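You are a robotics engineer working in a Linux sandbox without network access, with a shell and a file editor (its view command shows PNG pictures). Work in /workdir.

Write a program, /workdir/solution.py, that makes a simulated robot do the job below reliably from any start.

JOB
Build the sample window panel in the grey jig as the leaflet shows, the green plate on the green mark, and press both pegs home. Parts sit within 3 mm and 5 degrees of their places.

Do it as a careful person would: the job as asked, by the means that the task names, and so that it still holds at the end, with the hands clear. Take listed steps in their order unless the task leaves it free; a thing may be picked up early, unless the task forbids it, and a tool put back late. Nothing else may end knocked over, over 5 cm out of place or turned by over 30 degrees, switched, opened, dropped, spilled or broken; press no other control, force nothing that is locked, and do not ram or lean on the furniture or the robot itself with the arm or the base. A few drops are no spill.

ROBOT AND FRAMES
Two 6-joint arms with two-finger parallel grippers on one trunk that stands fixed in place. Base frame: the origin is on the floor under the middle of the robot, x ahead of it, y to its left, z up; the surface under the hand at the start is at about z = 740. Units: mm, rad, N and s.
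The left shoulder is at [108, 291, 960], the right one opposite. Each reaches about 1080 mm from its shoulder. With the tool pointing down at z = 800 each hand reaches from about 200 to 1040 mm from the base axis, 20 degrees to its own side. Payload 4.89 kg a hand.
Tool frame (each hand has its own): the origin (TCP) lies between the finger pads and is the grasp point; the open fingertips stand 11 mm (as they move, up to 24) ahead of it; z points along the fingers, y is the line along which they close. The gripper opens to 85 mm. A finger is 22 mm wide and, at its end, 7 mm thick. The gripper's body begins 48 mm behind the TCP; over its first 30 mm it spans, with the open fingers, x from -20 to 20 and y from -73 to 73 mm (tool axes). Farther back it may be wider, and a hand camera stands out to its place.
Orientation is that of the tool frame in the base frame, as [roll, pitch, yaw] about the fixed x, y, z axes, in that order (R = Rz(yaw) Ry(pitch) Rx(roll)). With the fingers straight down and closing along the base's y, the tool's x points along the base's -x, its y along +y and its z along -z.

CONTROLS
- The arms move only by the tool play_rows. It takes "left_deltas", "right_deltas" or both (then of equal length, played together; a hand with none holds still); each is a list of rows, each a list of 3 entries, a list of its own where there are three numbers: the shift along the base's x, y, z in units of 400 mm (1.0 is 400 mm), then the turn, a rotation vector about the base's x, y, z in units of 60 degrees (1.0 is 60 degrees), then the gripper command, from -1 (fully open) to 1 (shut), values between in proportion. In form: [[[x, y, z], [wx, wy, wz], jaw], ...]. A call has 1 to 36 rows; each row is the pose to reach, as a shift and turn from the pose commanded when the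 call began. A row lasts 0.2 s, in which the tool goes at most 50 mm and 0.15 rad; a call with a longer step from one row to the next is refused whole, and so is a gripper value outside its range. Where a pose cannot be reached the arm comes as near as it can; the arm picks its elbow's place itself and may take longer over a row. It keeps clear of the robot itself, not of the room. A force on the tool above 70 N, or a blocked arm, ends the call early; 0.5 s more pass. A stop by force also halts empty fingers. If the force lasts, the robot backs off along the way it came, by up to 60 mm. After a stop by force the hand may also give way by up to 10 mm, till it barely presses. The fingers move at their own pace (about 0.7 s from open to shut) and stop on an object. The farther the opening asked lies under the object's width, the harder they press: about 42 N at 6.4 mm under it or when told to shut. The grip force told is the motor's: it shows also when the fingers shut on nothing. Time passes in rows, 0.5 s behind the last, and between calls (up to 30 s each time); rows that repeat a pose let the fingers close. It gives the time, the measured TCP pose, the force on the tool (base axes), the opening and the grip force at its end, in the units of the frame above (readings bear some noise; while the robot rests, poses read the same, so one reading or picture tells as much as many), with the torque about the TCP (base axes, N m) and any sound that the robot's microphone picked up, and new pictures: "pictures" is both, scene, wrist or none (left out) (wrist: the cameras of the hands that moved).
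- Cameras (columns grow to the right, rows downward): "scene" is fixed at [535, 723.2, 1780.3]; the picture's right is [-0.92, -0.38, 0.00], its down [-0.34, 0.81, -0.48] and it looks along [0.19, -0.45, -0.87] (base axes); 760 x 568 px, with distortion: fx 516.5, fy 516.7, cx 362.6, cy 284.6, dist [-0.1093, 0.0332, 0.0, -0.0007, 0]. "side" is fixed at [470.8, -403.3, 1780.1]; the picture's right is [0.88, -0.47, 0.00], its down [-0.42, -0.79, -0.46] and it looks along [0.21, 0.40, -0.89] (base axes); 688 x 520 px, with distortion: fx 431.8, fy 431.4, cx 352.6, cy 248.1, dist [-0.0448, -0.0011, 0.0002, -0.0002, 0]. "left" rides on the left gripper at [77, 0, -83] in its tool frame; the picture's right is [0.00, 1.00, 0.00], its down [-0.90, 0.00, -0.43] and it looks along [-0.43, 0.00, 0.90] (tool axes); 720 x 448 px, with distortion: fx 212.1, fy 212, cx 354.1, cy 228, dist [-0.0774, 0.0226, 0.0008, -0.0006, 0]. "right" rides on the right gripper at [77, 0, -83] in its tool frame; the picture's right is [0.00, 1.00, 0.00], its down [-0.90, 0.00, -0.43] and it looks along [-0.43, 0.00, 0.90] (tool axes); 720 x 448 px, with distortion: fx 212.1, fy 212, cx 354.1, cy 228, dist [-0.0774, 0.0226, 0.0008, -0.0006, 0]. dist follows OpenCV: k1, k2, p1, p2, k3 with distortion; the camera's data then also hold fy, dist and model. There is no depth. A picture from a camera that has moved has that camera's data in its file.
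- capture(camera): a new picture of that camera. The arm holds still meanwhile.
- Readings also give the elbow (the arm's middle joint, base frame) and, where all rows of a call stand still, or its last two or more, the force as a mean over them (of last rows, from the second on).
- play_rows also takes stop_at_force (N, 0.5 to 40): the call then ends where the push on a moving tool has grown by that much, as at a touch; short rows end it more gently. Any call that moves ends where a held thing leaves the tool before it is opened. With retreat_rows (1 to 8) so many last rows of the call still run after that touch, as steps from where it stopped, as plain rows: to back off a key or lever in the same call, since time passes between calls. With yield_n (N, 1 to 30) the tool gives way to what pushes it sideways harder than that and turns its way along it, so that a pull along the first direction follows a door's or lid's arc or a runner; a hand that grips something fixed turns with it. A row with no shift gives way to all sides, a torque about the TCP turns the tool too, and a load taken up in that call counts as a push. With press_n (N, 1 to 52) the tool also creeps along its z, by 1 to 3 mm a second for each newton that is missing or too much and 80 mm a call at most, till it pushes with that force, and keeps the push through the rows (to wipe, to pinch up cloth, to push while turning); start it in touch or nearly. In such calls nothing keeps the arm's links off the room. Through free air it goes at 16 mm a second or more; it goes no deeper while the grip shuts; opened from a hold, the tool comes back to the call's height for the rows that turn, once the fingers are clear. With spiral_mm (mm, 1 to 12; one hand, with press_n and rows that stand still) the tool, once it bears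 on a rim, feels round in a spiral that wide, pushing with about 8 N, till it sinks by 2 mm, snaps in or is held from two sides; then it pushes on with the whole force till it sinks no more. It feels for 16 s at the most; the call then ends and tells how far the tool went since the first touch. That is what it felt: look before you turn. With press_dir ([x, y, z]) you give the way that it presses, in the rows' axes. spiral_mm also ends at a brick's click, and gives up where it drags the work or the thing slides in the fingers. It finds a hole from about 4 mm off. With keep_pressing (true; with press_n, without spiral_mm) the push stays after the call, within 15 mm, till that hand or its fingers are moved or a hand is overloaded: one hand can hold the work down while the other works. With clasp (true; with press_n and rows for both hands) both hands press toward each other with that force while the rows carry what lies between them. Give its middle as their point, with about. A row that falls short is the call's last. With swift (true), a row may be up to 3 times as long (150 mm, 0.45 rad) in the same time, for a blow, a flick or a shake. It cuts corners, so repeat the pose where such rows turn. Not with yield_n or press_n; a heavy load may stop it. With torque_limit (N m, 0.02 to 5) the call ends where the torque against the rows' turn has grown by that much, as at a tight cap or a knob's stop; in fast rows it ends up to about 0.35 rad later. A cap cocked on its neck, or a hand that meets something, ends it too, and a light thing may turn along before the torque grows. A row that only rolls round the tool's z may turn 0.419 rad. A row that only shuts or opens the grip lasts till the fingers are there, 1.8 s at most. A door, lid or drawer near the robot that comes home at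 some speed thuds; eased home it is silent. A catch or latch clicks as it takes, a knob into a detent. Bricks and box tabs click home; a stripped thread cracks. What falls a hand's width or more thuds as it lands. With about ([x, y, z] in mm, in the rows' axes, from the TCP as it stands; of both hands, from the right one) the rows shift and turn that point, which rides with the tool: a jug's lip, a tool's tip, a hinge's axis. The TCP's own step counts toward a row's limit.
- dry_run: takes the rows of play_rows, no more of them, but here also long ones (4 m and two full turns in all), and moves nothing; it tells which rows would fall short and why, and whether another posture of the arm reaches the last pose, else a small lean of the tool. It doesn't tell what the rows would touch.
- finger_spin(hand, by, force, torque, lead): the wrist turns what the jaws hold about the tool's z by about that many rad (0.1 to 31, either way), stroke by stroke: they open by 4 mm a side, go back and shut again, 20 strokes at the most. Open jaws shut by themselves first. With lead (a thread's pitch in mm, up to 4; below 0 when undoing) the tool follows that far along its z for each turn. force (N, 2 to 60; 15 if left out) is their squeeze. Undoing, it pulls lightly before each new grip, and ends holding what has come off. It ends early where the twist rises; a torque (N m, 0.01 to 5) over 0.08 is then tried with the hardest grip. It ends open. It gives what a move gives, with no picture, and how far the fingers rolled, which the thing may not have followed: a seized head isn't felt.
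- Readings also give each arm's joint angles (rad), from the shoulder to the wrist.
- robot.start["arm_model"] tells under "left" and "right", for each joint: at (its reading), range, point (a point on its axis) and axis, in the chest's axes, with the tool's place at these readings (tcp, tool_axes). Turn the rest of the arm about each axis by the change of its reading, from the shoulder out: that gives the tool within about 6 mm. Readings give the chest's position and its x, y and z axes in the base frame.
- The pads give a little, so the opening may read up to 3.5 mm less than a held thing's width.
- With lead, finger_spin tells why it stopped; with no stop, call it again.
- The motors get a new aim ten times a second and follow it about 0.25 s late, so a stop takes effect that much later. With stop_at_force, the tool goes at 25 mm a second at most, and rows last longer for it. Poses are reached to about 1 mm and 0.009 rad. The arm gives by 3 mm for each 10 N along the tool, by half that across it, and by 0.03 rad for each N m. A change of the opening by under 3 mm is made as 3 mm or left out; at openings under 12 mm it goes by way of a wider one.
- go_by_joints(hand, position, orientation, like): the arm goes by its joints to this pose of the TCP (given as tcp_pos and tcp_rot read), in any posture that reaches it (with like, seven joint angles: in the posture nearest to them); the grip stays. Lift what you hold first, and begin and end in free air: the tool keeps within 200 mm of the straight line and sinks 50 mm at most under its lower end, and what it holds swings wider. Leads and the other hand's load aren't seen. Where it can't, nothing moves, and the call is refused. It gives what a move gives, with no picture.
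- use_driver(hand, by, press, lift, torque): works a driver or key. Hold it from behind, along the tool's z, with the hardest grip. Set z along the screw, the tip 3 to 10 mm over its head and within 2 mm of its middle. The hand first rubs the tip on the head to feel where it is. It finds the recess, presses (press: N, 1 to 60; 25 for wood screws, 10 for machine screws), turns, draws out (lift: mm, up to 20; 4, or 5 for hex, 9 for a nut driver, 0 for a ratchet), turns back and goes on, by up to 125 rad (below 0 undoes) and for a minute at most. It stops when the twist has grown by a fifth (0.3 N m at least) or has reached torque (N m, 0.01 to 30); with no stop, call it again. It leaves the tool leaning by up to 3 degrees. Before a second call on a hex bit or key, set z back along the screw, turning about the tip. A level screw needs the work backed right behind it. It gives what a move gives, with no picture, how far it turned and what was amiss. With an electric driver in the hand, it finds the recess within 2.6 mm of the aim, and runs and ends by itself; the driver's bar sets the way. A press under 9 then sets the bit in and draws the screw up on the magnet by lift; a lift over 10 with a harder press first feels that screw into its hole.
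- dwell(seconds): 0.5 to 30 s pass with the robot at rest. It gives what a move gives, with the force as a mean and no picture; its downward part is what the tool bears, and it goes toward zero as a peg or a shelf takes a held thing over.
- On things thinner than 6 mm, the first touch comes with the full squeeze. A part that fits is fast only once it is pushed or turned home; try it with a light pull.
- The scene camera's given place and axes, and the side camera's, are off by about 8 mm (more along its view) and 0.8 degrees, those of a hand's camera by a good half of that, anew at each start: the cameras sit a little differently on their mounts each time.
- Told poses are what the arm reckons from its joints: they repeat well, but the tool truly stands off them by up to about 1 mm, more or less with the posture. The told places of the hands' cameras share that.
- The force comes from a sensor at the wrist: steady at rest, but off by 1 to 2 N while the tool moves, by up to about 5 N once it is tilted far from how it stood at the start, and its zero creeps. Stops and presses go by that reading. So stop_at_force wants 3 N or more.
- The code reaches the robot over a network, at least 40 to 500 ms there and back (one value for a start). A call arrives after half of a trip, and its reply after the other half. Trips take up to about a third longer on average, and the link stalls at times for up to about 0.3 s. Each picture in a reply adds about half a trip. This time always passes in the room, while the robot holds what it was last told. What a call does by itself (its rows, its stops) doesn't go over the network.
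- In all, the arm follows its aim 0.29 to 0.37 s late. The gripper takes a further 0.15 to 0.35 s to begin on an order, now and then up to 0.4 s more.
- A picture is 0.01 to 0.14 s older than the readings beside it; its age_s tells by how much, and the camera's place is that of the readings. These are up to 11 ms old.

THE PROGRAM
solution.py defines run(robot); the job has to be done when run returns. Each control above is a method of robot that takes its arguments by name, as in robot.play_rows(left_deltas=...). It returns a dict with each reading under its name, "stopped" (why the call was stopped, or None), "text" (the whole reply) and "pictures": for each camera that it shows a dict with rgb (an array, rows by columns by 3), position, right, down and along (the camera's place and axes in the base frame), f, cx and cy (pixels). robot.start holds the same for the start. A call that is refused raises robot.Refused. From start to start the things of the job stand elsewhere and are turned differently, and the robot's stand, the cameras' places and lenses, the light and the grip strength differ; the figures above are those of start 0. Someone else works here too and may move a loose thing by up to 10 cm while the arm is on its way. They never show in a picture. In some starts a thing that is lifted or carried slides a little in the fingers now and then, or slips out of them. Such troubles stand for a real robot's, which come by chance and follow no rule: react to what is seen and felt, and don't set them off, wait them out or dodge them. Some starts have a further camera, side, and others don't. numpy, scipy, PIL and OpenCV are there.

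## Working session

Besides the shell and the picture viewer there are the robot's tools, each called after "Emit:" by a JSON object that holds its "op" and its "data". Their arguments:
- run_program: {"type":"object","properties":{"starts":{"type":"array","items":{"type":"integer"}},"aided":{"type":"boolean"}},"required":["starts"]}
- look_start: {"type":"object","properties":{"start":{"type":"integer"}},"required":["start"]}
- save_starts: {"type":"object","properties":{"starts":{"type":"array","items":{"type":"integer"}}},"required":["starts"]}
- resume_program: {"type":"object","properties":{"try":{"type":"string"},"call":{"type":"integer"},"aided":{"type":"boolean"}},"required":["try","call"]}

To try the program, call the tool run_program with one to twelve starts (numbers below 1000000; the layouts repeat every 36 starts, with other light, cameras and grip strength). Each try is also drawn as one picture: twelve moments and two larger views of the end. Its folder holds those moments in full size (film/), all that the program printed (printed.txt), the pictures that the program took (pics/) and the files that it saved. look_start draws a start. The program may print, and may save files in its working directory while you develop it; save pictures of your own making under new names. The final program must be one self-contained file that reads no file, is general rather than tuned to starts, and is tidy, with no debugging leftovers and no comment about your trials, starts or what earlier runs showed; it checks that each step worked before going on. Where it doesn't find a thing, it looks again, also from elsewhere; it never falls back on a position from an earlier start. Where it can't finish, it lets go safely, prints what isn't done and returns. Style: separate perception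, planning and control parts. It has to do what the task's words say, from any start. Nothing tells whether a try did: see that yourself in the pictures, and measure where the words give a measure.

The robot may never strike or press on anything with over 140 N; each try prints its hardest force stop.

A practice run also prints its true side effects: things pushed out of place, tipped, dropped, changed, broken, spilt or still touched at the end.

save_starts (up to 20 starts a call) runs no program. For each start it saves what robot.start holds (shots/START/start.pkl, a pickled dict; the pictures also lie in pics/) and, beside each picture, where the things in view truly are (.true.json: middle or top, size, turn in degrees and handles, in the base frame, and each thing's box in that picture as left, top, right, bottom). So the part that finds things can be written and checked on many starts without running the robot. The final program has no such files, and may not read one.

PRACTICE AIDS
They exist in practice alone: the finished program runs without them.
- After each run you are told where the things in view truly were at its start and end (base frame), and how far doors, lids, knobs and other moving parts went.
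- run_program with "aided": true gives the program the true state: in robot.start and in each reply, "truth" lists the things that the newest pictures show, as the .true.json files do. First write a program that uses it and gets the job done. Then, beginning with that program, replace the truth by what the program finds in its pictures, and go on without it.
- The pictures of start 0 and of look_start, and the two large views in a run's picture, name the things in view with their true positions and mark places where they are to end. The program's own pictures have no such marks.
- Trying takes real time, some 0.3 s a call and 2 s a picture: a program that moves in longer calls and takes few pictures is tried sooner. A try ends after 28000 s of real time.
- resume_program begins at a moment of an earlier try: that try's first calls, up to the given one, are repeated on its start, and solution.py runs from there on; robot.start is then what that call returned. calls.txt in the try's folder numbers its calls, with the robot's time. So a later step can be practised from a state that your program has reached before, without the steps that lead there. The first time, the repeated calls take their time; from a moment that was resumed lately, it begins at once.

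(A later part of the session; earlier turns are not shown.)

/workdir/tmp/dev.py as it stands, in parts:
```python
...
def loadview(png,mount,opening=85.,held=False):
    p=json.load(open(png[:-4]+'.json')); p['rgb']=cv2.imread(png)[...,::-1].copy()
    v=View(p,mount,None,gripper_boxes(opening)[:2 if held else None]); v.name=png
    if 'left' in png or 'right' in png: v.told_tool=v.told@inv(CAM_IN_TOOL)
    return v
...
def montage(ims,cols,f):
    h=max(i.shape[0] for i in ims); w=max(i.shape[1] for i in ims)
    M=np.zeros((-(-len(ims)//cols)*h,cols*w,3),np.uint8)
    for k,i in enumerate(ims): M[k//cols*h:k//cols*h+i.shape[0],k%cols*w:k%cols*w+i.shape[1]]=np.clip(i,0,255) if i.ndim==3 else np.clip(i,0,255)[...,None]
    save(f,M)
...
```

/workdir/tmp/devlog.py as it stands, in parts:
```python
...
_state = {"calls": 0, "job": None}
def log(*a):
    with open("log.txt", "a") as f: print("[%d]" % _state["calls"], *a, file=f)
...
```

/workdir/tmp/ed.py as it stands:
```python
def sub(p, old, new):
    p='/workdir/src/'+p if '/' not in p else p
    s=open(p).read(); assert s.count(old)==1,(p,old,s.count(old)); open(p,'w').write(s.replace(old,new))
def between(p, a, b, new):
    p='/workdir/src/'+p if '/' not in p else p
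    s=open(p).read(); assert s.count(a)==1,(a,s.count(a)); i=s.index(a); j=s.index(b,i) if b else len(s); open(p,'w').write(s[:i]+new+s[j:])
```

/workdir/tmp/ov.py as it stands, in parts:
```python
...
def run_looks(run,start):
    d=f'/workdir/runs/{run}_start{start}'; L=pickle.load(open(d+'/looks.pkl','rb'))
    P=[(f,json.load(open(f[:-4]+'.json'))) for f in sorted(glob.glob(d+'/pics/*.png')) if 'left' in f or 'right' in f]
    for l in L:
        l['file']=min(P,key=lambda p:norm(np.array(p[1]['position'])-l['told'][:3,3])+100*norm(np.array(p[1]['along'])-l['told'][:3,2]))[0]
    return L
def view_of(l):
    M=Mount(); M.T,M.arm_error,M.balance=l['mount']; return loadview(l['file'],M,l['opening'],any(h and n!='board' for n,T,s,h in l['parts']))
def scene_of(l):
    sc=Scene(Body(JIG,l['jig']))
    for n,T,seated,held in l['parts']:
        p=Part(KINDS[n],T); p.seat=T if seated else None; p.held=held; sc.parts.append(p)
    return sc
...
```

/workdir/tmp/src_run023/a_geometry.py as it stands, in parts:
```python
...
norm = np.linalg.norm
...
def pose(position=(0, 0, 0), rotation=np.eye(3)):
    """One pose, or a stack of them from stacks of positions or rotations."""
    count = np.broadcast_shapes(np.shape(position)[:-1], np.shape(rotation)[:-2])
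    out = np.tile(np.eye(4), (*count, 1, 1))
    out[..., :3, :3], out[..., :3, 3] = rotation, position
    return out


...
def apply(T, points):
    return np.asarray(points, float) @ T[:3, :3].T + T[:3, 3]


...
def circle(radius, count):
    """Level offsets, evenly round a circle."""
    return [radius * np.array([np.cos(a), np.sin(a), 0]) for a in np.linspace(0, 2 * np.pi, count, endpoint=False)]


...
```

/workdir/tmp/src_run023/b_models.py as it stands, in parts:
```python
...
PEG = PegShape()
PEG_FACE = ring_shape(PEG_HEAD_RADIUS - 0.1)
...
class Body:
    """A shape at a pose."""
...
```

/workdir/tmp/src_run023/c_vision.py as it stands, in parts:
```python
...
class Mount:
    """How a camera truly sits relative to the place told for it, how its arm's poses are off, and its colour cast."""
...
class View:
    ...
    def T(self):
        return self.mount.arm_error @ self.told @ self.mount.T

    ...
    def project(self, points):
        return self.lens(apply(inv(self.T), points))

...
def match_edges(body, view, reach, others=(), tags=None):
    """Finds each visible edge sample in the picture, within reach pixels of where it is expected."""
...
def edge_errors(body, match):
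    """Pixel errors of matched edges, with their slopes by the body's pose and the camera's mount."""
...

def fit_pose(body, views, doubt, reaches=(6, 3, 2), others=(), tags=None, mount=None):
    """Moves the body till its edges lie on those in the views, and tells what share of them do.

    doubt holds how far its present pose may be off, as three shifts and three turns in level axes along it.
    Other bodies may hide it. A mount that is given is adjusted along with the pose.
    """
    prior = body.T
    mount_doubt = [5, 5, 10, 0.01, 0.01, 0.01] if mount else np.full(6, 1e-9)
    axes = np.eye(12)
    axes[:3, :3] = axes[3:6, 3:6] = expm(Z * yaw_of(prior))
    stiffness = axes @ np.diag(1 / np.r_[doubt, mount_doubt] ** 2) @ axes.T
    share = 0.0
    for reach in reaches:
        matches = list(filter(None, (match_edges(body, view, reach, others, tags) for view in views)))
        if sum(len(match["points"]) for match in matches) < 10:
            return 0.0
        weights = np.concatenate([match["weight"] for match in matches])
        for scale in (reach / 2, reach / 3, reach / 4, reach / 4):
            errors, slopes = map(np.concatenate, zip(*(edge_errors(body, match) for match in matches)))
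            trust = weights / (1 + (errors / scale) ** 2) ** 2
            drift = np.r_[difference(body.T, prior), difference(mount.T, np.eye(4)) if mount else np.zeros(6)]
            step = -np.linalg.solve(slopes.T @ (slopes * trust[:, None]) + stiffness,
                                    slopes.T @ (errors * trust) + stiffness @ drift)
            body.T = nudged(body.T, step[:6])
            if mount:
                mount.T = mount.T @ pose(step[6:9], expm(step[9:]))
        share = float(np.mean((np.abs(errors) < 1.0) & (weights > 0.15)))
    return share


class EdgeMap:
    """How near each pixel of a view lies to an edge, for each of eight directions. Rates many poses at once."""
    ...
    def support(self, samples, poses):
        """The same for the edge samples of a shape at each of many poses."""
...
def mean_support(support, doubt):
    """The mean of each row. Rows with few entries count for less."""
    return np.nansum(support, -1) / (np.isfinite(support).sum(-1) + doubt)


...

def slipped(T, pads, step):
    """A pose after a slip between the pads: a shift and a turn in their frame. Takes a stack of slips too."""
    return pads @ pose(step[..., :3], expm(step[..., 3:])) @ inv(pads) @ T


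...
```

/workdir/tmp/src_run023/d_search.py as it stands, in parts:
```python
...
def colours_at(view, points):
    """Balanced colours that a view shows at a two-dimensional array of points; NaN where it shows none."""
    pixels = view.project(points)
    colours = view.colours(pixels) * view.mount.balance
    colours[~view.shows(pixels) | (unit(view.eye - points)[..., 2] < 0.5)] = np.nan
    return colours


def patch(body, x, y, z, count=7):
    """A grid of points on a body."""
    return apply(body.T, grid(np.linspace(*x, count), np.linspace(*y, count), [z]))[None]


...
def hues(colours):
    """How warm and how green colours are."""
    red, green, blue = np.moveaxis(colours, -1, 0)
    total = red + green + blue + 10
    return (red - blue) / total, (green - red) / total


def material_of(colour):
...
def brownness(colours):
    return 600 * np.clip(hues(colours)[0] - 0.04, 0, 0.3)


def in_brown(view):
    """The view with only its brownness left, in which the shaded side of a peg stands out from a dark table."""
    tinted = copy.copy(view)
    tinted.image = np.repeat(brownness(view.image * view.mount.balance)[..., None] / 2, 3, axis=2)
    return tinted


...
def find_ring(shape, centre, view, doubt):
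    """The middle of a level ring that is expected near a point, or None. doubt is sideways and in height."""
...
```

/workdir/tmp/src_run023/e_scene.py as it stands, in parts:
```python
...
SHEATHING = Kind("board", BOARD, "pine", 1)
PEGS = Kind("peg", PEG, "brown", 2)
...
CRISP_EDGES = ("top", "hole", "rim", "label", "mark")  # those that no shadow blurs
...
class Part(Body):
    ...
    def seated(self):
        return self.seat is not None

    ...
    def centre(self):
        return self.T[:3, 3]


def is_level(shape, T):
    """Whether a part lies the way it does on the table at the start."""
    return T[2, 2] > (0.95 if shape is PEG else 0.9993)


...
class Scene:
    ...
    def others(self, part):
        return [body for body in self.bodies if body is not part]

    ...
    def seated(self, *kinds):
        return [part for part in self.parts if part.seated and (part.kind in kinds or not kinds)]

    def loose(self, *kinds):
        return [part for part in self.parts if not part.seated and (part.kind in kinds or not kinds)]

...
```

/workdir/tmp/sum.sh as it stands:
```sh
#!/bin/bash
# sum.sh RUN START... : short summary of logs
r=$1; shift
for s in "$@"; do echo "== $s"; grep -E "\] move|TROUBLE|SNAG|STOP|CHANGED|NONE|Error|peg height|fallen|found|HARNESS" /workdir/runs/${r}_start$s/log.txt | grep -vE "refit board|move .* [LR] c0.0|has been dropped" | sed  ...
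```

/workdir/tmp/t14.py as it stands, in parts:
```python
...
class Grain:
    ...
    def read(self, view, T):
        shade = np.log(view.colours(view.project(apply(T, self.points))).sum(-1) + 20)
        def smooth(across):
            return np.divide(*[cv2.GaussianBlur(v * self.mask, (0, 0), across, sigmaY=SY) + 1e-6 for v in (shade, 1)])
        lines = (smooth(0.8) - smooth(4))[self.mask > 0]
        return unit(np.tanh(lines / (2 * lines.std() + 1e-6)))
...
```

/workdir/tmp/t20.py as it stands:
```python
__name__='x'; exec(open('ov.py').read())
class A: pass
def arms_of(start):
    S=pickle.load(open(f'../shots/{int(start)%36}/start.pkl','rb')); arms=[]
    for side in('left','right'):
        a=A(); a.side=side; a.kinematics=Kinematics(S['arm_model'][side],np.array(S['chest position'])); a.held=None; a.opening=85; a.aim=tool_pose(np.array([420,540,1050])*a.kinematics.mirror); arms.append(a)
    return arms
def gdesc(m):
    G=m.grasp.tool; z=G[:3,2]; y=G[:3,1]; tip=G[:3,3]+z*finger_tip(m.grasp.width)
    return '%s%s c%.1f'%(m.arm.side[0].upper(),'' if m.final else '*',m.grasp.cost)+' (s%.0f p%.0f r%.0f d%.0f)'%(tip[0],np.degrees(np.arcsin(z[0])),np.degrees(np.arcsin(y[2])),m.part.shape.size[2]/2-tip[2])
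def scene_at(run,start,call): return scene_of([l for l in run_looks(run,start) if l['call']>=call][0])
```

```bash
cd /workdir/tmp; cat > t24.py <<'EOF'
__name__='x'; exec(open('t20.py').read())
def crop(v,c,r=45,s=4):
    u,w=np.rint(v.project(c)).astype(int); pad=cv2.copyMakeBorder(np.clip(v.image,0,255).astype(np.uint8),r,r,r,r,0)
    return cv2.resize(pad[w:w+2*r,u:u+2*r],None,fx=s,fy=s,interpolation=cv2.INTER_CUBIC),np.array([u-r,w-r])
def draw(v,body,im,o,s=4,others=()):
    m=match_edges(body,v,2,others,None)
    if m is None: return
    e,_=edge_errors(body,m); px=v.project(apply(body.T,m['points']))
    for p,ee,w in zip(px,e,m['weight']): cv2.circle(im,tuple(np.rint((p-o+0.5)*s).astype(int)),2,(0,255,255) if abs(ee)<1 and w>0.15 else (255,0,0),-1)
if 'show' in sys.argv:
  ims=[]
  for s,c in ((23,555),(34,380),(35,636),(35,565),(30,529),(34,469)):
    l=min(run_looks('023',s),key=lambda l:abs(l['call']-c)); v=view_of(l); sc=scene_of(l)
    p=min(sc.loose(PEGS),key=lambda p:norm(p.centre-v.eye))
    a,o=crop(v,p.centre); b,_=crop(in_brown(v),p.centre); b=np.clip(b*3.,0,255).astype(np.uint8)
    t=Body(PEG,p.T); sh=fit_pose(t,[in_brown(v)],[10,10,1,.003,.003,.5],(8,4,3,2),sc.others(p),CRISP_EDGES); draw(in_brown(v),t,b,o,others=sc.others(p))
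    cv2.putText(a,f'{s}/{c} {sh:.2f}',(5,20),0,.6,(255,255,0),2); ims+=[a,b]
  montage(ims,4,'a.png')
EOF
python3 t24.py show
```

```text
(no output)
```

View /workdir/tmp/a.png

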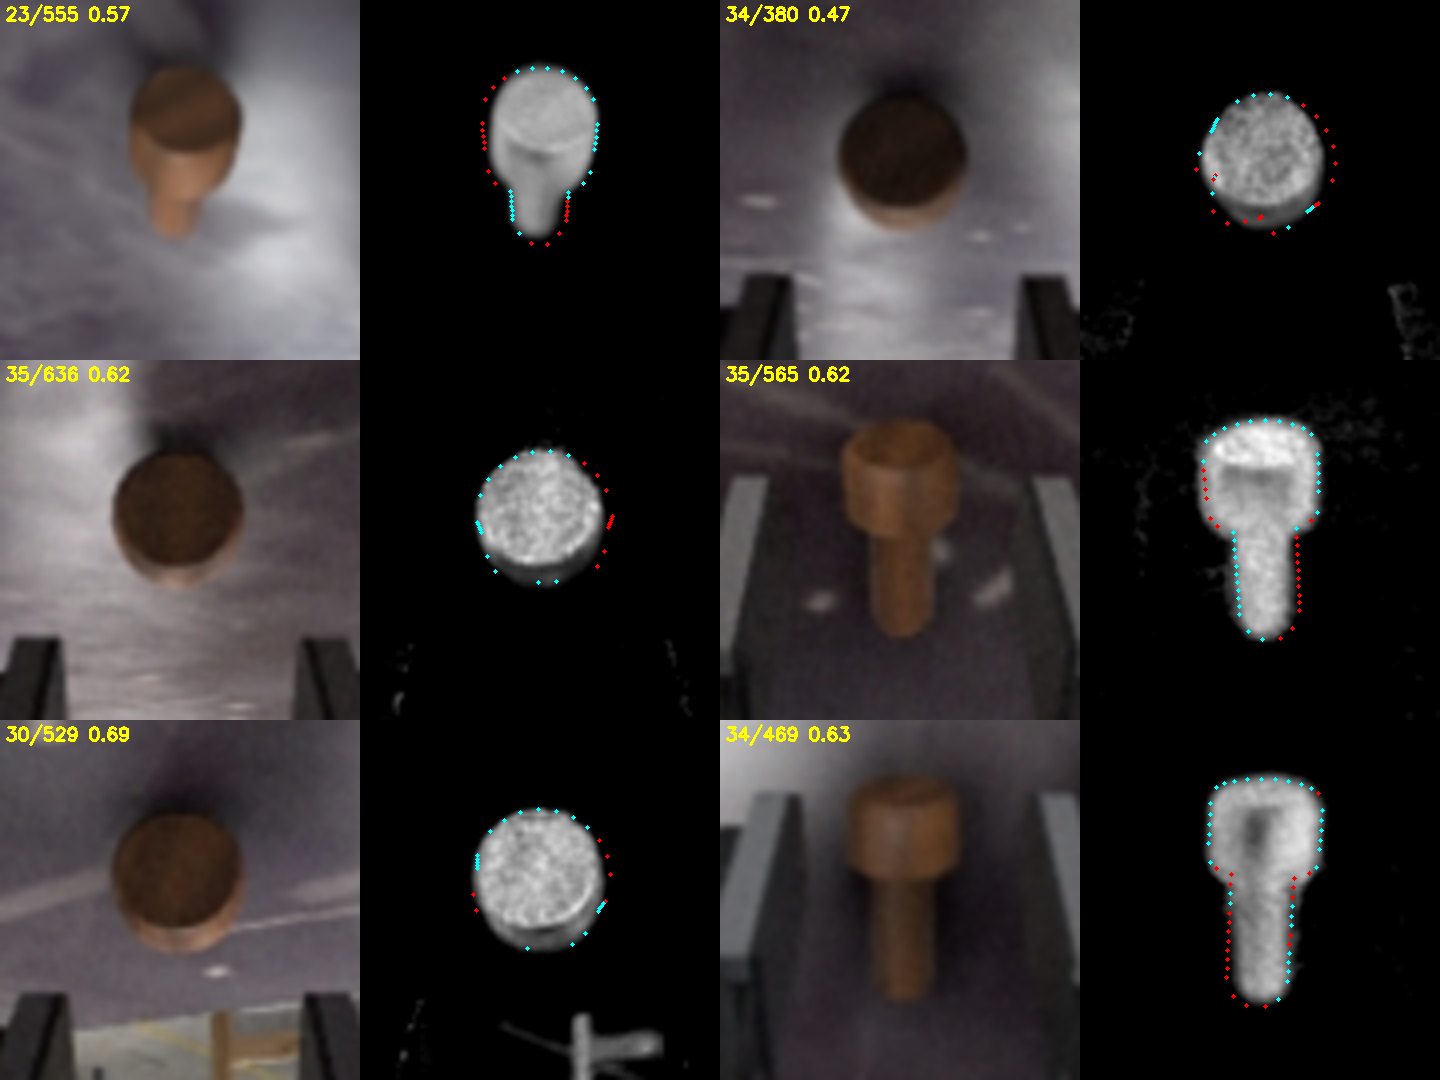

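```bash
cd /workdir/tmp; cat >> t24.py <<'EOF'
if 'hand' in sys.argv:
  ims=[]
  for s,c in ((30,572),(30,537),(9,388),(34,423),(34,491),(22,498),(24,729),(24,671)):
    l=min(run_looks('023',s),key=lambda l:abs(l['call']-c)); M=Mount(); M.T,M.arm_error,M.balance=l['mount']; v=loadview(l['file'],M,l['opening'],False); sc=scene_of(l)
    p=[p for p in sc.parts if p.held][0]; face=apply(p.T,-X*PEG.end)
    a,o=crop(v,face,60,3); t=Body(PEG_FACE,pose(face)); 
    for q in v.project(apply(t.T,PEG_FACE.samples[:,0])): cv2.circle(a,tuple(np.rint((q-o+0.5)*3).astype(int)),1,(0,255,0),-1)
    h=find_ring(PEG_FACE,face,v,(4,6))
    if h is not None: draw(v,Body(PEG_FACE,pose(h)),a,o,3)
    cv2.putText(a,f'{s}/{c} {None if h is None else (h-face).round(1)}',(5,20),0,.5,(255,255,0),1); ims+=[a]
  montage(ims,4,'a.png')
EOF
grep -n "def loadview" -A8 dev.py; python3 t24.py hand
```

```text
8:def loadview(png,mount,opening=85.,held=False):
9-    p=json.load(open(png[:-4]+'.json')); p['rgb']=cv2.imread(png)[...,::-1].copy()
10-    v=View(p,mount,None,gripper_boxes(opening)[:2 if held else None]); v.name=png
11-    if 'left' in png or 'right' in png: v.told_tool=v.told@inv(CAM_IN_TOOL)
12-    return v
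13-def save(f,rgb): cv2.imwrite(f,np.ascontiguousarray(np.clip(rgb,0,255).astype(np.uint8)[...,::-1]))
14-def overlay(v,bodies,others=None,s=2,mask=True,reach=2):
15-    im=np.clip(cv2.resize(v.image,None,fx=s,fy=s,interpolation=cv2.INTER_CUBIC),0,255).astype(np.uint8)
16-    if mask:
```

View /workdir/tmp/a.png

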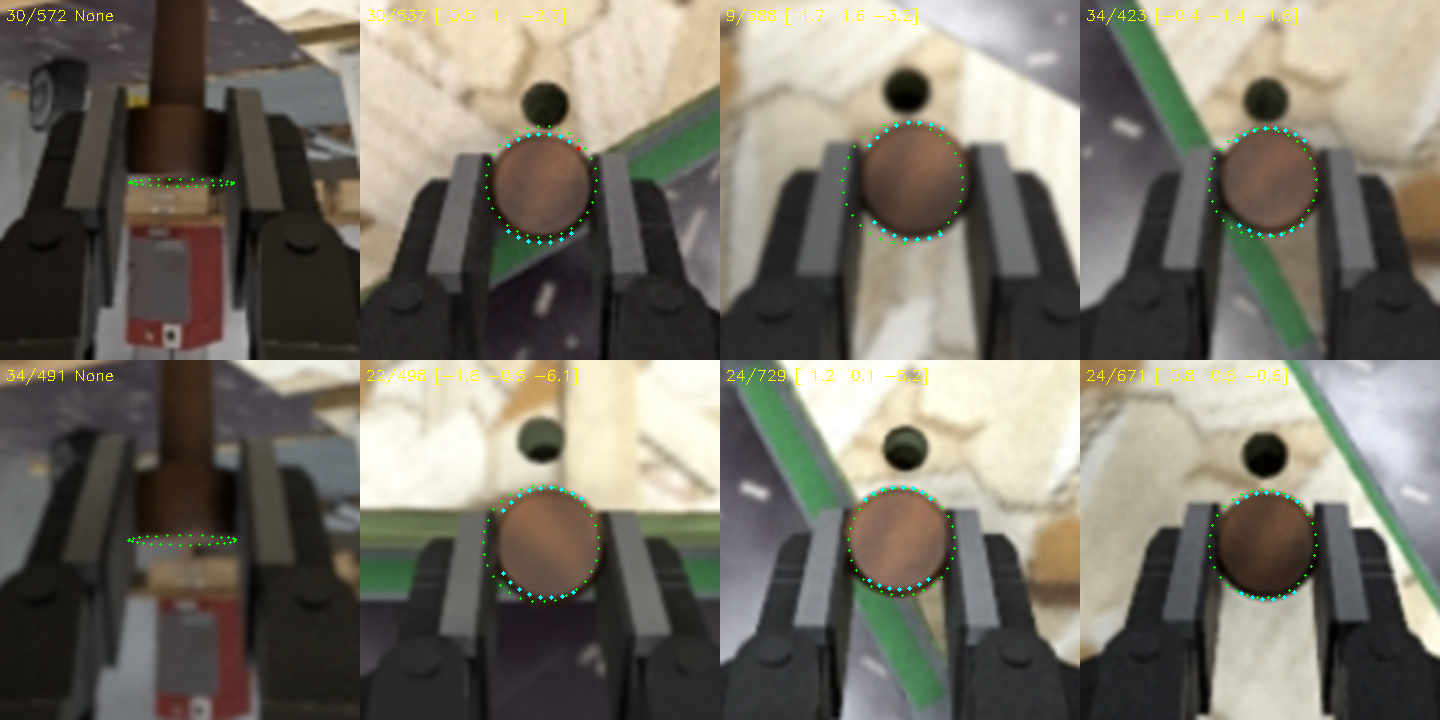

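```bash
cd /workdir; for s in 22; do echo "== $s"; awk '/^\[514\]/{f=1} f' runs/023_start$s/log.txt | grep -v "watch\|refit_seated\|peg stand T" | sed 's/  */ /g' | cut -c1-100 | head -16; done; awk '/^\[509\]/{f=1} f' runs/023_start34/log.txt | grep -v "watch\|refit_seated\|peg stand T\|dab" | sed 's/  */ /g' | cut -c1-100 | head -12; for s in 29 32; do tmp/sum.sh 023 $s | grep -v watch| uniq -f1 | tail -7; done; cd tmp; cat >> t24.py <<'EOF'
if 'at' in sys.argv:
  ims=[]
  for a_ in sys.argv[2:]:
    s,c=map(int,a_.split('/'))
    l=min(run_looks('023',s),key=lambda l:abs(l['call']-c)); v=view_of(l); sc=scene_of(l)
    p=min(sc.loose(PEGS),key=lambda p:norm(p.centre-v.eye))
    a,o=crop(v,p.centre); b,_=crop(in_brown(v),p.centre); b=np.clip(b*3.,0,255).astype(np.uint8)
    t=Body(PEG,p.T); sh=fit_pose(t,[in_brown(v)],[10,10,1,.003,.003,.5],(8,4,3,2),sc.others(p),CRISP_EDGES); draw(in_brown(v),t,b,o,others=sc.others(p))
    cv2.putText(a,f'{s}/{c} {sh:.2f}',(5,20),0,.6,(255,255,0),2); ims+=[a,b]
  montage(ims,4,'a.png')
EOF
```

```text
== 22
[514] dab [1.6 0.9 0. ] [ 1.8 0.5 -7.6] [-0.2 -0.1 0.4]
[514] down off [-2.2 -5.7 12.4] [-0.1 0.2 0.4]
[517] peg stands [-0.4 3.4 3.4]
[517] TROUBLE no hand can take the peg
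[529] refit peg False [0.34, 0.39] [0. 0. 0.] [0. 0. 0.]
[529] refit peg False [0.32, 0.32, 0.36, 0.28, 0.12, 0.34, 0.35, 0.27, 0.33, 0.35, 0.38, 0.32, 0.18,
[541] refit peg True [0.94, 0.37] [2.4 2. 0.4] [-4. -0. 22.4]
[541] move peg L* c6.8 (s-19 p-35 r7 d10) [1086.92, 536.77, 749.46, 0.0, 10.0, -137.77]
[543] refit peg True [0.87, 0.48] [-0. -0. -0.] [ 1.2 0. -6.6]
[545] gripped 20.9 26.8 [0.3 0. 0.5]
[547] HARNESS DROP 2 12 [642.6, 172.78, 864.09, 0.21, 10.2, -148.17]
[547] TROUBLE the peg has been dropped
[563] refit peg False [0.57, 0.15] [0. 0. 0.] [0. 0. 0.]
[563] refit peg False [0.16, 0.2, 0.51, 0.46, 0.6, 0.57, 0.23, 0.21, 0.2, 0.28, 0.26, 0.31, 0.24, 0.
[563] TROUBLE the peg is not where it was
[576] refit peg True [0.7, 0.46] [ 2.2 -0. 0.4] [-0.7 -0. 4. ]
[539] TROUBLE the peg did not find its hole
[543] set down off [ 0.5 -0.3 0.3] [-0.4 0.2 1.3]
[548] refit peg True [0.92] [-0.2 -1.3 4.1] [-5.3 0.4 0.9]
[548] move peg L* c2.0 (s-9 p34 r0 d15) [497.53, 62.41, 761.36, 117.05, 89.95, -152.59]
[550] refit peg True [0.78] [0.1 0.4 0.5] [ 6.7 0.6 -0.1]
[552] gripped 20.4 24.2 [0.5 0.2 0.1]
[556] set down off [ 0.6 -0.1 0.4] [ 0.9 -0.3 0.5]
[560] refit peg True [0.76, 0.15] [0.2 0. 0. ] [ 1.2 -0. -6.9]
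[560] move peg L c0.0 (s-7 p52 r0 d11) [496.17, 178.44, 749.61, 0.0, 10.0, 59.66]
[562] refit peg True [0.72, 0.28] [ 1.3 -2.1 0.2] [ 20.1 -0. -114. ]
[565] gripped 20.8 23.2 [ 0.1 -0.7 0.1]
[570] sighted [3.4 1.7 0. ] [ 1.5 -0.4 2.3] misfit [ 0. 2. -0.]
[293] TROUBLE the fingers met something at the trimmer
[308] move trimmer L* c12.1 (s-36 p0 r-75 d32) [946.3 0.3 759.6 -87.5 -0.5 -85.6]
[312] STOP stopped in row 1 (left hand): the held thing left the tool; the commanded pose is now the measured one
[313] TROUBLE the fingers did not close on the trimmer
[326] fallen trimmer 0.6 [763.7 -252.4 756.9 70.6 -0.5 0.6]
[326] found trimmer [766.9 -267.0 742.3 66.8 -0.2 0.2]
[326] TROUBLE no hand can take the trimmer
[335] TROUBLE the insulation block is not where it was
[349] found insulation block [378.7 -41.2 769.2 0.0 0.0 90.4]
[363] STOP stopped in row 15 (left hand): the held thing left the tool; the commanded pose is now the measured one
[363] TROUBLE the insulation block has slipped out of the fingers
[375] fallen insulation block 0.8 [680.4 42.5 791.2 2.7 1.3 -179.8]
[375] found insulation block [678.3 42.4 786.4 -2.6 -2.5 178.4]
[375] TROUBLE no hand can take the insulation block
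```

```bash
cd /workdir; tmp/sum.sh 023 29 | grep -v watch| uniq -f1 | head -12 | tail -9;  tmp/sum.sh 023 32 | grep -v watch| uniq -f1 | head -16 | tail -14; awk '/^\[570\]/{f=1} f' runs/023_start34/log.txt | grep -v "watch\|refit_seated\|peg stand T\|dab" | sed 's/  */ /g' | cut -c1-100 | head -12; cd tmp; python3 t24.py at 22/563 22/579 22/529 34/548 34/700 35/700
```

```text
[215] TROUBLE the trimmer has slipped out of the fingers
[228] fallen trimmer 0.9 [945.8 0.5 758.9 -88.1 -0.1 -85.3]
[228] found trimmer [945.8 0.5 758.9 -88.1 -0.1 -85.3]
[230] move trimmer L* c16.6 (s-18 p34 r-75 d32) [945.9 0.2 760.1 -87.5 -0.1 -85.4]
[233] TROUBLE the fingers met something at the trimmer
[250] move trimmer L* c16.6 (s-18 p34 r75 d32) [945.7 0.0 761.4 -87.9 -0.1 -85.3]
[256] TROUBLE the fingers met something at the trimmer
[271] move trimmer L* c16.9 (s-36 p34 r-75 d32) [945.5 0.6 760.7 -87.5 0.0 -85.3]
[274] TROUBLE the fingers met something at the trimmer
== 32
[75] STOP stopped in row 22 (left hand): the held thing left the tool; the commanded pose is now the measured one
[75] TROUBLE the head plate has slipped out of the fingers
[88] found head plate [662.3 110.1 788.2 0.0 0.0 27.3]
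[236] move trimmer L c7.4 (s36 p-8 r0 d16) [904.2 274.7 770.2 0.0 0.0 92.0]
[320] move insulation block R* c0.0 (s0 p0 r0 d28) [627.3 -368.1 769.2 0.0 0.0 44.1]
[335] TROUBLE the insulation block is not where it was
[349] found insulation block [378.7 -41.2 769.2 0.0 0.0 90.4]
[363] STOP stopped in row 15 (left hand): the held thing left the tool; the commanded pose is now the measured one
[363] TROUBLE the insulation block has slipped out of the fingers
[375] fallen insulation block 0.8 [680.4 42.5 791.2 2.7 1.3 -179.8]
[375] found insulation block [678.3 42.4 786.4 -2.6 -2.5 178.4]
[375] TROUBLE no hand can take the insulation block
[570] sighted [3.4 1.7 0. ] [ 1.5 -0.4 2.3] misfit [ 0. 2. -0.]
[610] TROUBLE the peg did not find its hole
[614] set down off [ 0.3 -0.2 -1.7] [-0.3 0.7 1. ]
[619] refit peg True [0.67, 0.13] [ 0.4 -0.7 0.1] [ 6.2 -0. -35.4]
[619] move peg R c0.0 (s-7 p52 r0 d11) [496.97, 58.67, 749.61, 0.0, 10.0, 88.0]
[621] refit peg False [0.44, 0.22] [0. 0. 0.] [0. 0. 0.]
[621] refit peg False [0.22, 0.6, 0.58, 0.14, 0.25, 0.58, 0.54, 0.5, 0.22, 0.22, 0.24, 0.2, 0.1, 0.2
[621] TROUBLE the peg is not where it was
[635] refit peg True [0.81, 0.36] [-0.5 -0.5 -0.1] [-10.1 -0. 57.3]
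[638] refit peg True [0.63, 0.19] [0.6 0.6 0.1] [ 10.7 0. -60.6]
[638] move peg R c0.0 (s-7 p52 r0 d11) [496.9, 58.73, 749.61, 0.0, 10.0, 87.81]
[640] refit peg False [0.44, 0.2] [0. 0. 0.] [0. 0. 0.]
```

View /workdir/tmp/a.png

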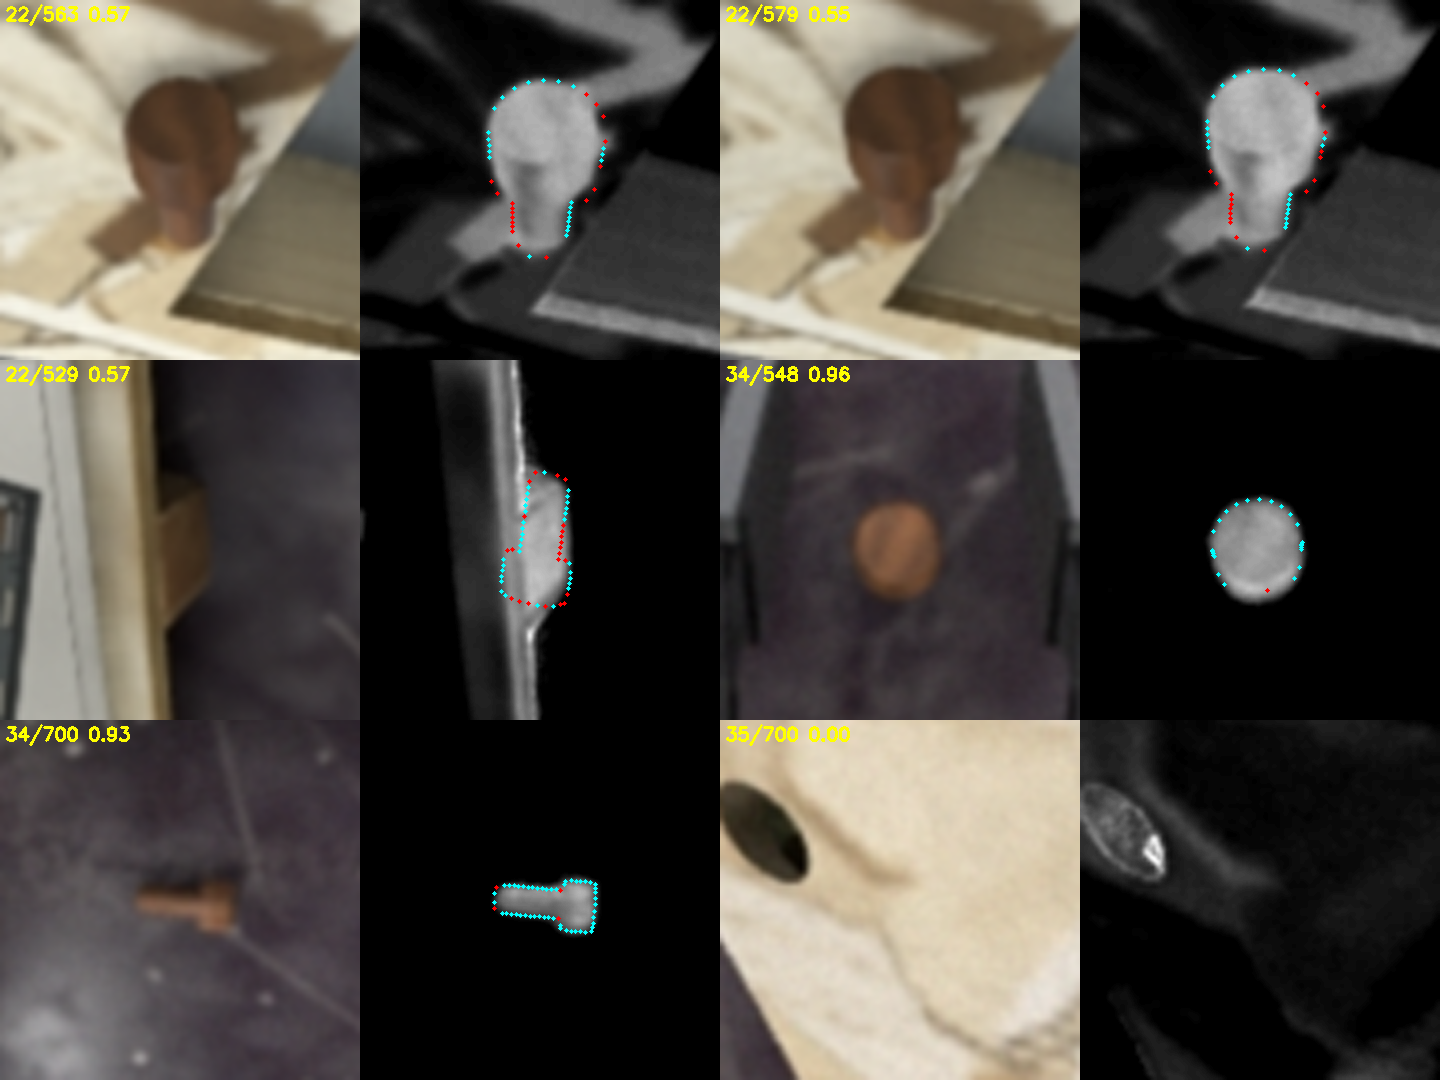

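```bash
cd /workdir/tmp; cat > t25.py <<'EOF'
__name__='x'; exec(open('t20.py').read())
np.set_printoptions(precision=2,suppress=True,linewidth=200)
def st(c):
    c=c[np.isfinite(c[:,0])]; w,g=hues(c); return 'w %s r %s'%(np.percentile(w,[5,50,95]),np.percentile(-g,[5,50,95]))
for s in (9,22,23,24,30,34,35):
    L=run_looks('023',s); P=[];B=[];K=[];T=[];W=[]
    for l in L:
        sc=scene_of(l); pegs=[p for p in sc.loose(PEGS) if not p.held and is_level(PEG,p.T)]
        if not pegs: continue
        v=view_of(l)
        for p in pegs:
            if norm(p.centre-v.eye)<260 and p.centre[2]<760:
                c=colours_at(v,patch(p,(-17,14),(-2,2),0,5))[0]
                if np.isfinite(c).all() and material_of(np.median(c,0))=='brown': P.append(c)
                T.append(colours_at(v,(p.centre-Z*9+np.array(circle(40,16)))[None])[0])
        for b in sc.seated(SHEATHING): B.append(colours_at(v,patch(b,(70,140),(-90,90),4.5,25))[0])
    print(s,'peg',st(np.concatenate(P)),'| table',st(np.concatenate(T)),'| board',st(np.concatenate(B)))
EOF
python3 t25.py
```

```text
9 peg w [0.16 0.19 0.24] r [0.1  0.12 0.14] | table w [-0.02  0.    0.19] r [-0.    0.04  0.09] | board w [0.01 0.04 0.14] r [0.   0.01 0.06]
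22 peg w [0.16 0.2  0.27] r [0.09 0.12 0.16] | table w [-0.01  0.    0.13] r [0.01 0.03 0.07] | board w [0.02 0.06 0.1 ] r [0.01 0.02 0.04]
23 peg w [0.18 0.2  0.24] r [0.11 0.12 0.14] | table w [-0.01  0.    0.01] r [0.   0.02 0.04] | board w [0.02 0.06 0.14] r [0.   0.02 0.06]
24 peg w [0.12 0.2  0.26] r [0.08 0.12 0.15] | table w [-0.02 -0.    0.02] r [0.   0.02 0.06] | board w [0.   0.05 0.11] r [0.   0.01 0.04]
30 peg w [0.14 0.19 0.26] r [0.09 0.12 0.16] | table w [-0.02  0.    0.02] r [0.   0.03 0.06] | board w [0.01 0.06 0.11] r [-0.    0.01  0.04]
34 peg w [0.14 0.19 0.26] r [0.09 0.12 0.16] | table w [-0.01  0.    0.01] r [0.01 0.03 0.05] | board w [0.01 0.05 0.12] r [0.   0.01 0.05]
35 peg w [0.16 0.2  0.28] r [0.1  0.12 0.17] | table w [-0.01  0.01  0.02] r [0.   0.03 0.05] | board w [0.01 0.05 0.11] r [-0.    0.01  0.04]
```

```bash
cd /workdir/tmp; cat > e2.py <<'EOF'
from ed import *
sub('d_search.py','''    return 600 * np.clip(hues(colours)[0] - 0.04, 0, 0.3)
''','''    warm, green = hues(colours)
    return 1200 * np.clip(np.minimum(warm, -1.6 * green) - 0.04, 0, 0.12)
''')
sub('c_vision.py','''def fit_pose(body, views, doubt, reaches=(6, 3, 2), others=(), tags=None, mount=None):
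    """Moves the body till its edges lie on those in the views, and tells what share of them do.
''','''def fit_pose(body, views, doubt, reaches=(6, 3, 2), others=(), tags=None, mount=None):
    """Moves the body till its edges lie on those in the views, and tells what share of them do, to half the last reach.
''')
sub('c_vision.py','(np.abs(errors) < 1.0) & (weights > 0.15)','(np.abs(errors) < reach / 2) & (weights > 0.15)')
sub('c_vision.py','''def slipped(T, pads, step):''','''def slid_by(body, views):
    """How far a beam has been pushed along itself. Its long edges do not tell that, so all shifts are compared."""
    shifts = np.arange(-110, 111, 1.0)
    samples = body.shape.samples[np.isin(body.shape.tags, ("top", "hole"))]
    poses = body.T @ pose(X * shifts[:, None])
    scores = mean_support(np.concatenate([EdgeMap(view, 3).support(samples, poses) for view in views], axis=1), 10)
    _state["slid"] = scores.max() - scores[np.abs(shifts) < 6].max(), shifts[scores.argmax()]
    return shifts[scores.argmax()] * (scores.max() > scores[np.abs(shifts) < 6].max() + 0.06)


def slipped(T, pads, step):''')
EOF
python3 e2.py; grep -n "fit_pose(" ../src/*.py | grep -v "def " | sed 's/  */ /g' | cut -c1-190; cat > t26.py <<'EOF'
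__name__='x'; exec(open('t20.py').read())
run=sys.argv[1]; R=[]
for d in sorted(glob.glob(f'../runs/{run}_start*')):
    s=d.split('start')[1]; L=run_looks(run,s); logt=open(d+'/log.txt').read()
    grips=[int(x) for x in re.findall(r'\[(\d+)\]\s+gripped',logt)] if 're' in globals() else None
    import re
    grips=[int(x) for x in re.findall(r'\[(\d+)\]\s+gripped',logt)]
    for g in grips:
        i=[k for k,l in enumerate(L) if l['call']==g+1]
        if not i: continue
        i=i[0]; sc=scene_of(L[i]); p=[p for p in sc.parts if p.held]
        if not p or p[0].kind in (PEGS,SHEATHING): continue
        p=p[0]; row=[]
        for k in (i-2,i-1,i):
            v=view_of(L[k]); b=Body(p.shape,p.T); fit_pose(b,[v],[1,3,1,.003,.003,.02],(5,3,2),tags=CRISP_EDGES)
            slid_by(b,[v]); a=_state['slid']; o=[]
            for sh in (-60,25):
                b2=Body(p.shape,b.T@pose(X*sh)); slid_by(b2,[v]); o+=[_state['slid'][0],_state['slid'][1]+sh]
            row.append([*a,*o])
        R.append(row)
        if max(r[0] for r in row)>0.02: print(s,g,p.kind.name,np.round(np.array(row)[:,:2].ravel(),2).tolist(),flush=True)
R=np.array(R); pickle.dump(R,open(f'slid{run}.pkl','wb'))
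for k in range(3): print(k,'margin pct',np.percentile(R[:,k,[2,4]],[2,5,10,25,50]).round(3),'right',np.mean(np.abs(R[:,k,[3,5]])<4).round(2),len(R))
EOF
(timeout 580 python3 t26.py 023 > m0.txt & timeout 580 python3 t26.py 022 > m1.txt; wait); cat m0.txt m1.txt
```

```text
../src/c_vision.py:279: return fit_pose(trial, [view], [3, 2, 2, 0.003, 0.03, 0.01], (8, 5, 3, 2, 2), tags=("top", "hole")), trial.T
../src/d_search.py:188: share = fit_pose(ring, [view], [doubt[0], *doubt, 1e-3, 1e-3, 1e-3], (6, 4, 3, 2))
../src/d_search.py:201: share = fit_pose(jig, views, [20, 20, 20, 0.02, 0.02, 0.1], (12, 8, 5, 3, 2))
../src/d_search.py:209: share = fit_pose(jig, views, [10, 10, 10, 1e-4, 1e-4, 0.05], (14, 10, 6, 4, 2, 2), mount=mount)
../src/e_scene.py:152: fit_pose(rough, views, [8, 8, 8, 0.1, 0.05, 0.05], (6, 4, 3), self.bodies)
../src/e_scene.py:155: share = fit_pose(part, views, [5, 5, 5, 0.1, 0.03, 0.03], (4, 3, 2), self.bodies)
../src/e_scene.py:165: fit_pose(part, views, [8, 8, 8, 0.1, 0.05, 0.05], (6, 4, 3, 2), self.bodies)
../src/e_scene.py:168: down, up = (fit_pose(Body(PLATE, T), views, [1, 1, 0.5, 1e-3, 1e-3, 1e-3], (3, 2), self.others(part), ("hole",))
../src/e_scene.py:225: shares = [fit_pose(trial, views, doubt, (reach, reach / 2, 3, 2), self.others(part), CRISP_EDGES if level else None)
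../src/e_scene.py:243: share = fit_pose(part, views, [3, 3, 3, 0.004, 0.03, 0.02], (6, 3, 2, 2), self.bodies, CRISP_EDGES)
25 97 stud [0.0, 0.0, 0.17, -55.0, 0.15, -55.0]
25 152 stud [0.29, -54.0, 0.23, -55.0, 0.2, -55.0]
25 217 stud [0.29, -55.0, 0.22, -54.0, 0.19, -54.0]
25 271 stud [0.31, -55.0, 0.22, -55.0, 0.18, -55.0]
25 325 stud [0.29, -55.0, 0.21, -55.0, 0.19, -55.0]
25 379 stud [0.29, -54.0, 0.22, -55.0, 0.17, -55.0]
25 433 stud [0.3, -55.0, 0.21, -55.0, 0.2, -55.0]
25 487 stud [0.29, -54.0, 0.21, -55.0, 0.21, -55.0]
25 544 stud [0.3, -55.0, 0.23, -55.0, 0.19, -55.0]
0 margin pct [0.   0.18 0.2  0.26 0.3 ] right 0.93 107
1 margin pct [0.   0.12 0.13 0.21 0.27] right 0.92 107
2 margin pct [0.   0.06 0.11 0.13 0.2 ] right 0.9 107
0 margin pct [0.19 0.21 0.22 0.25 0.31] right 1.0 62
1 margin pct [0.13 0.14 0.16 0.23 0.28] right 1.0 62
2 margin pct [0.09 0.1  0.12 0.15 0.23] right 0.99 62
```

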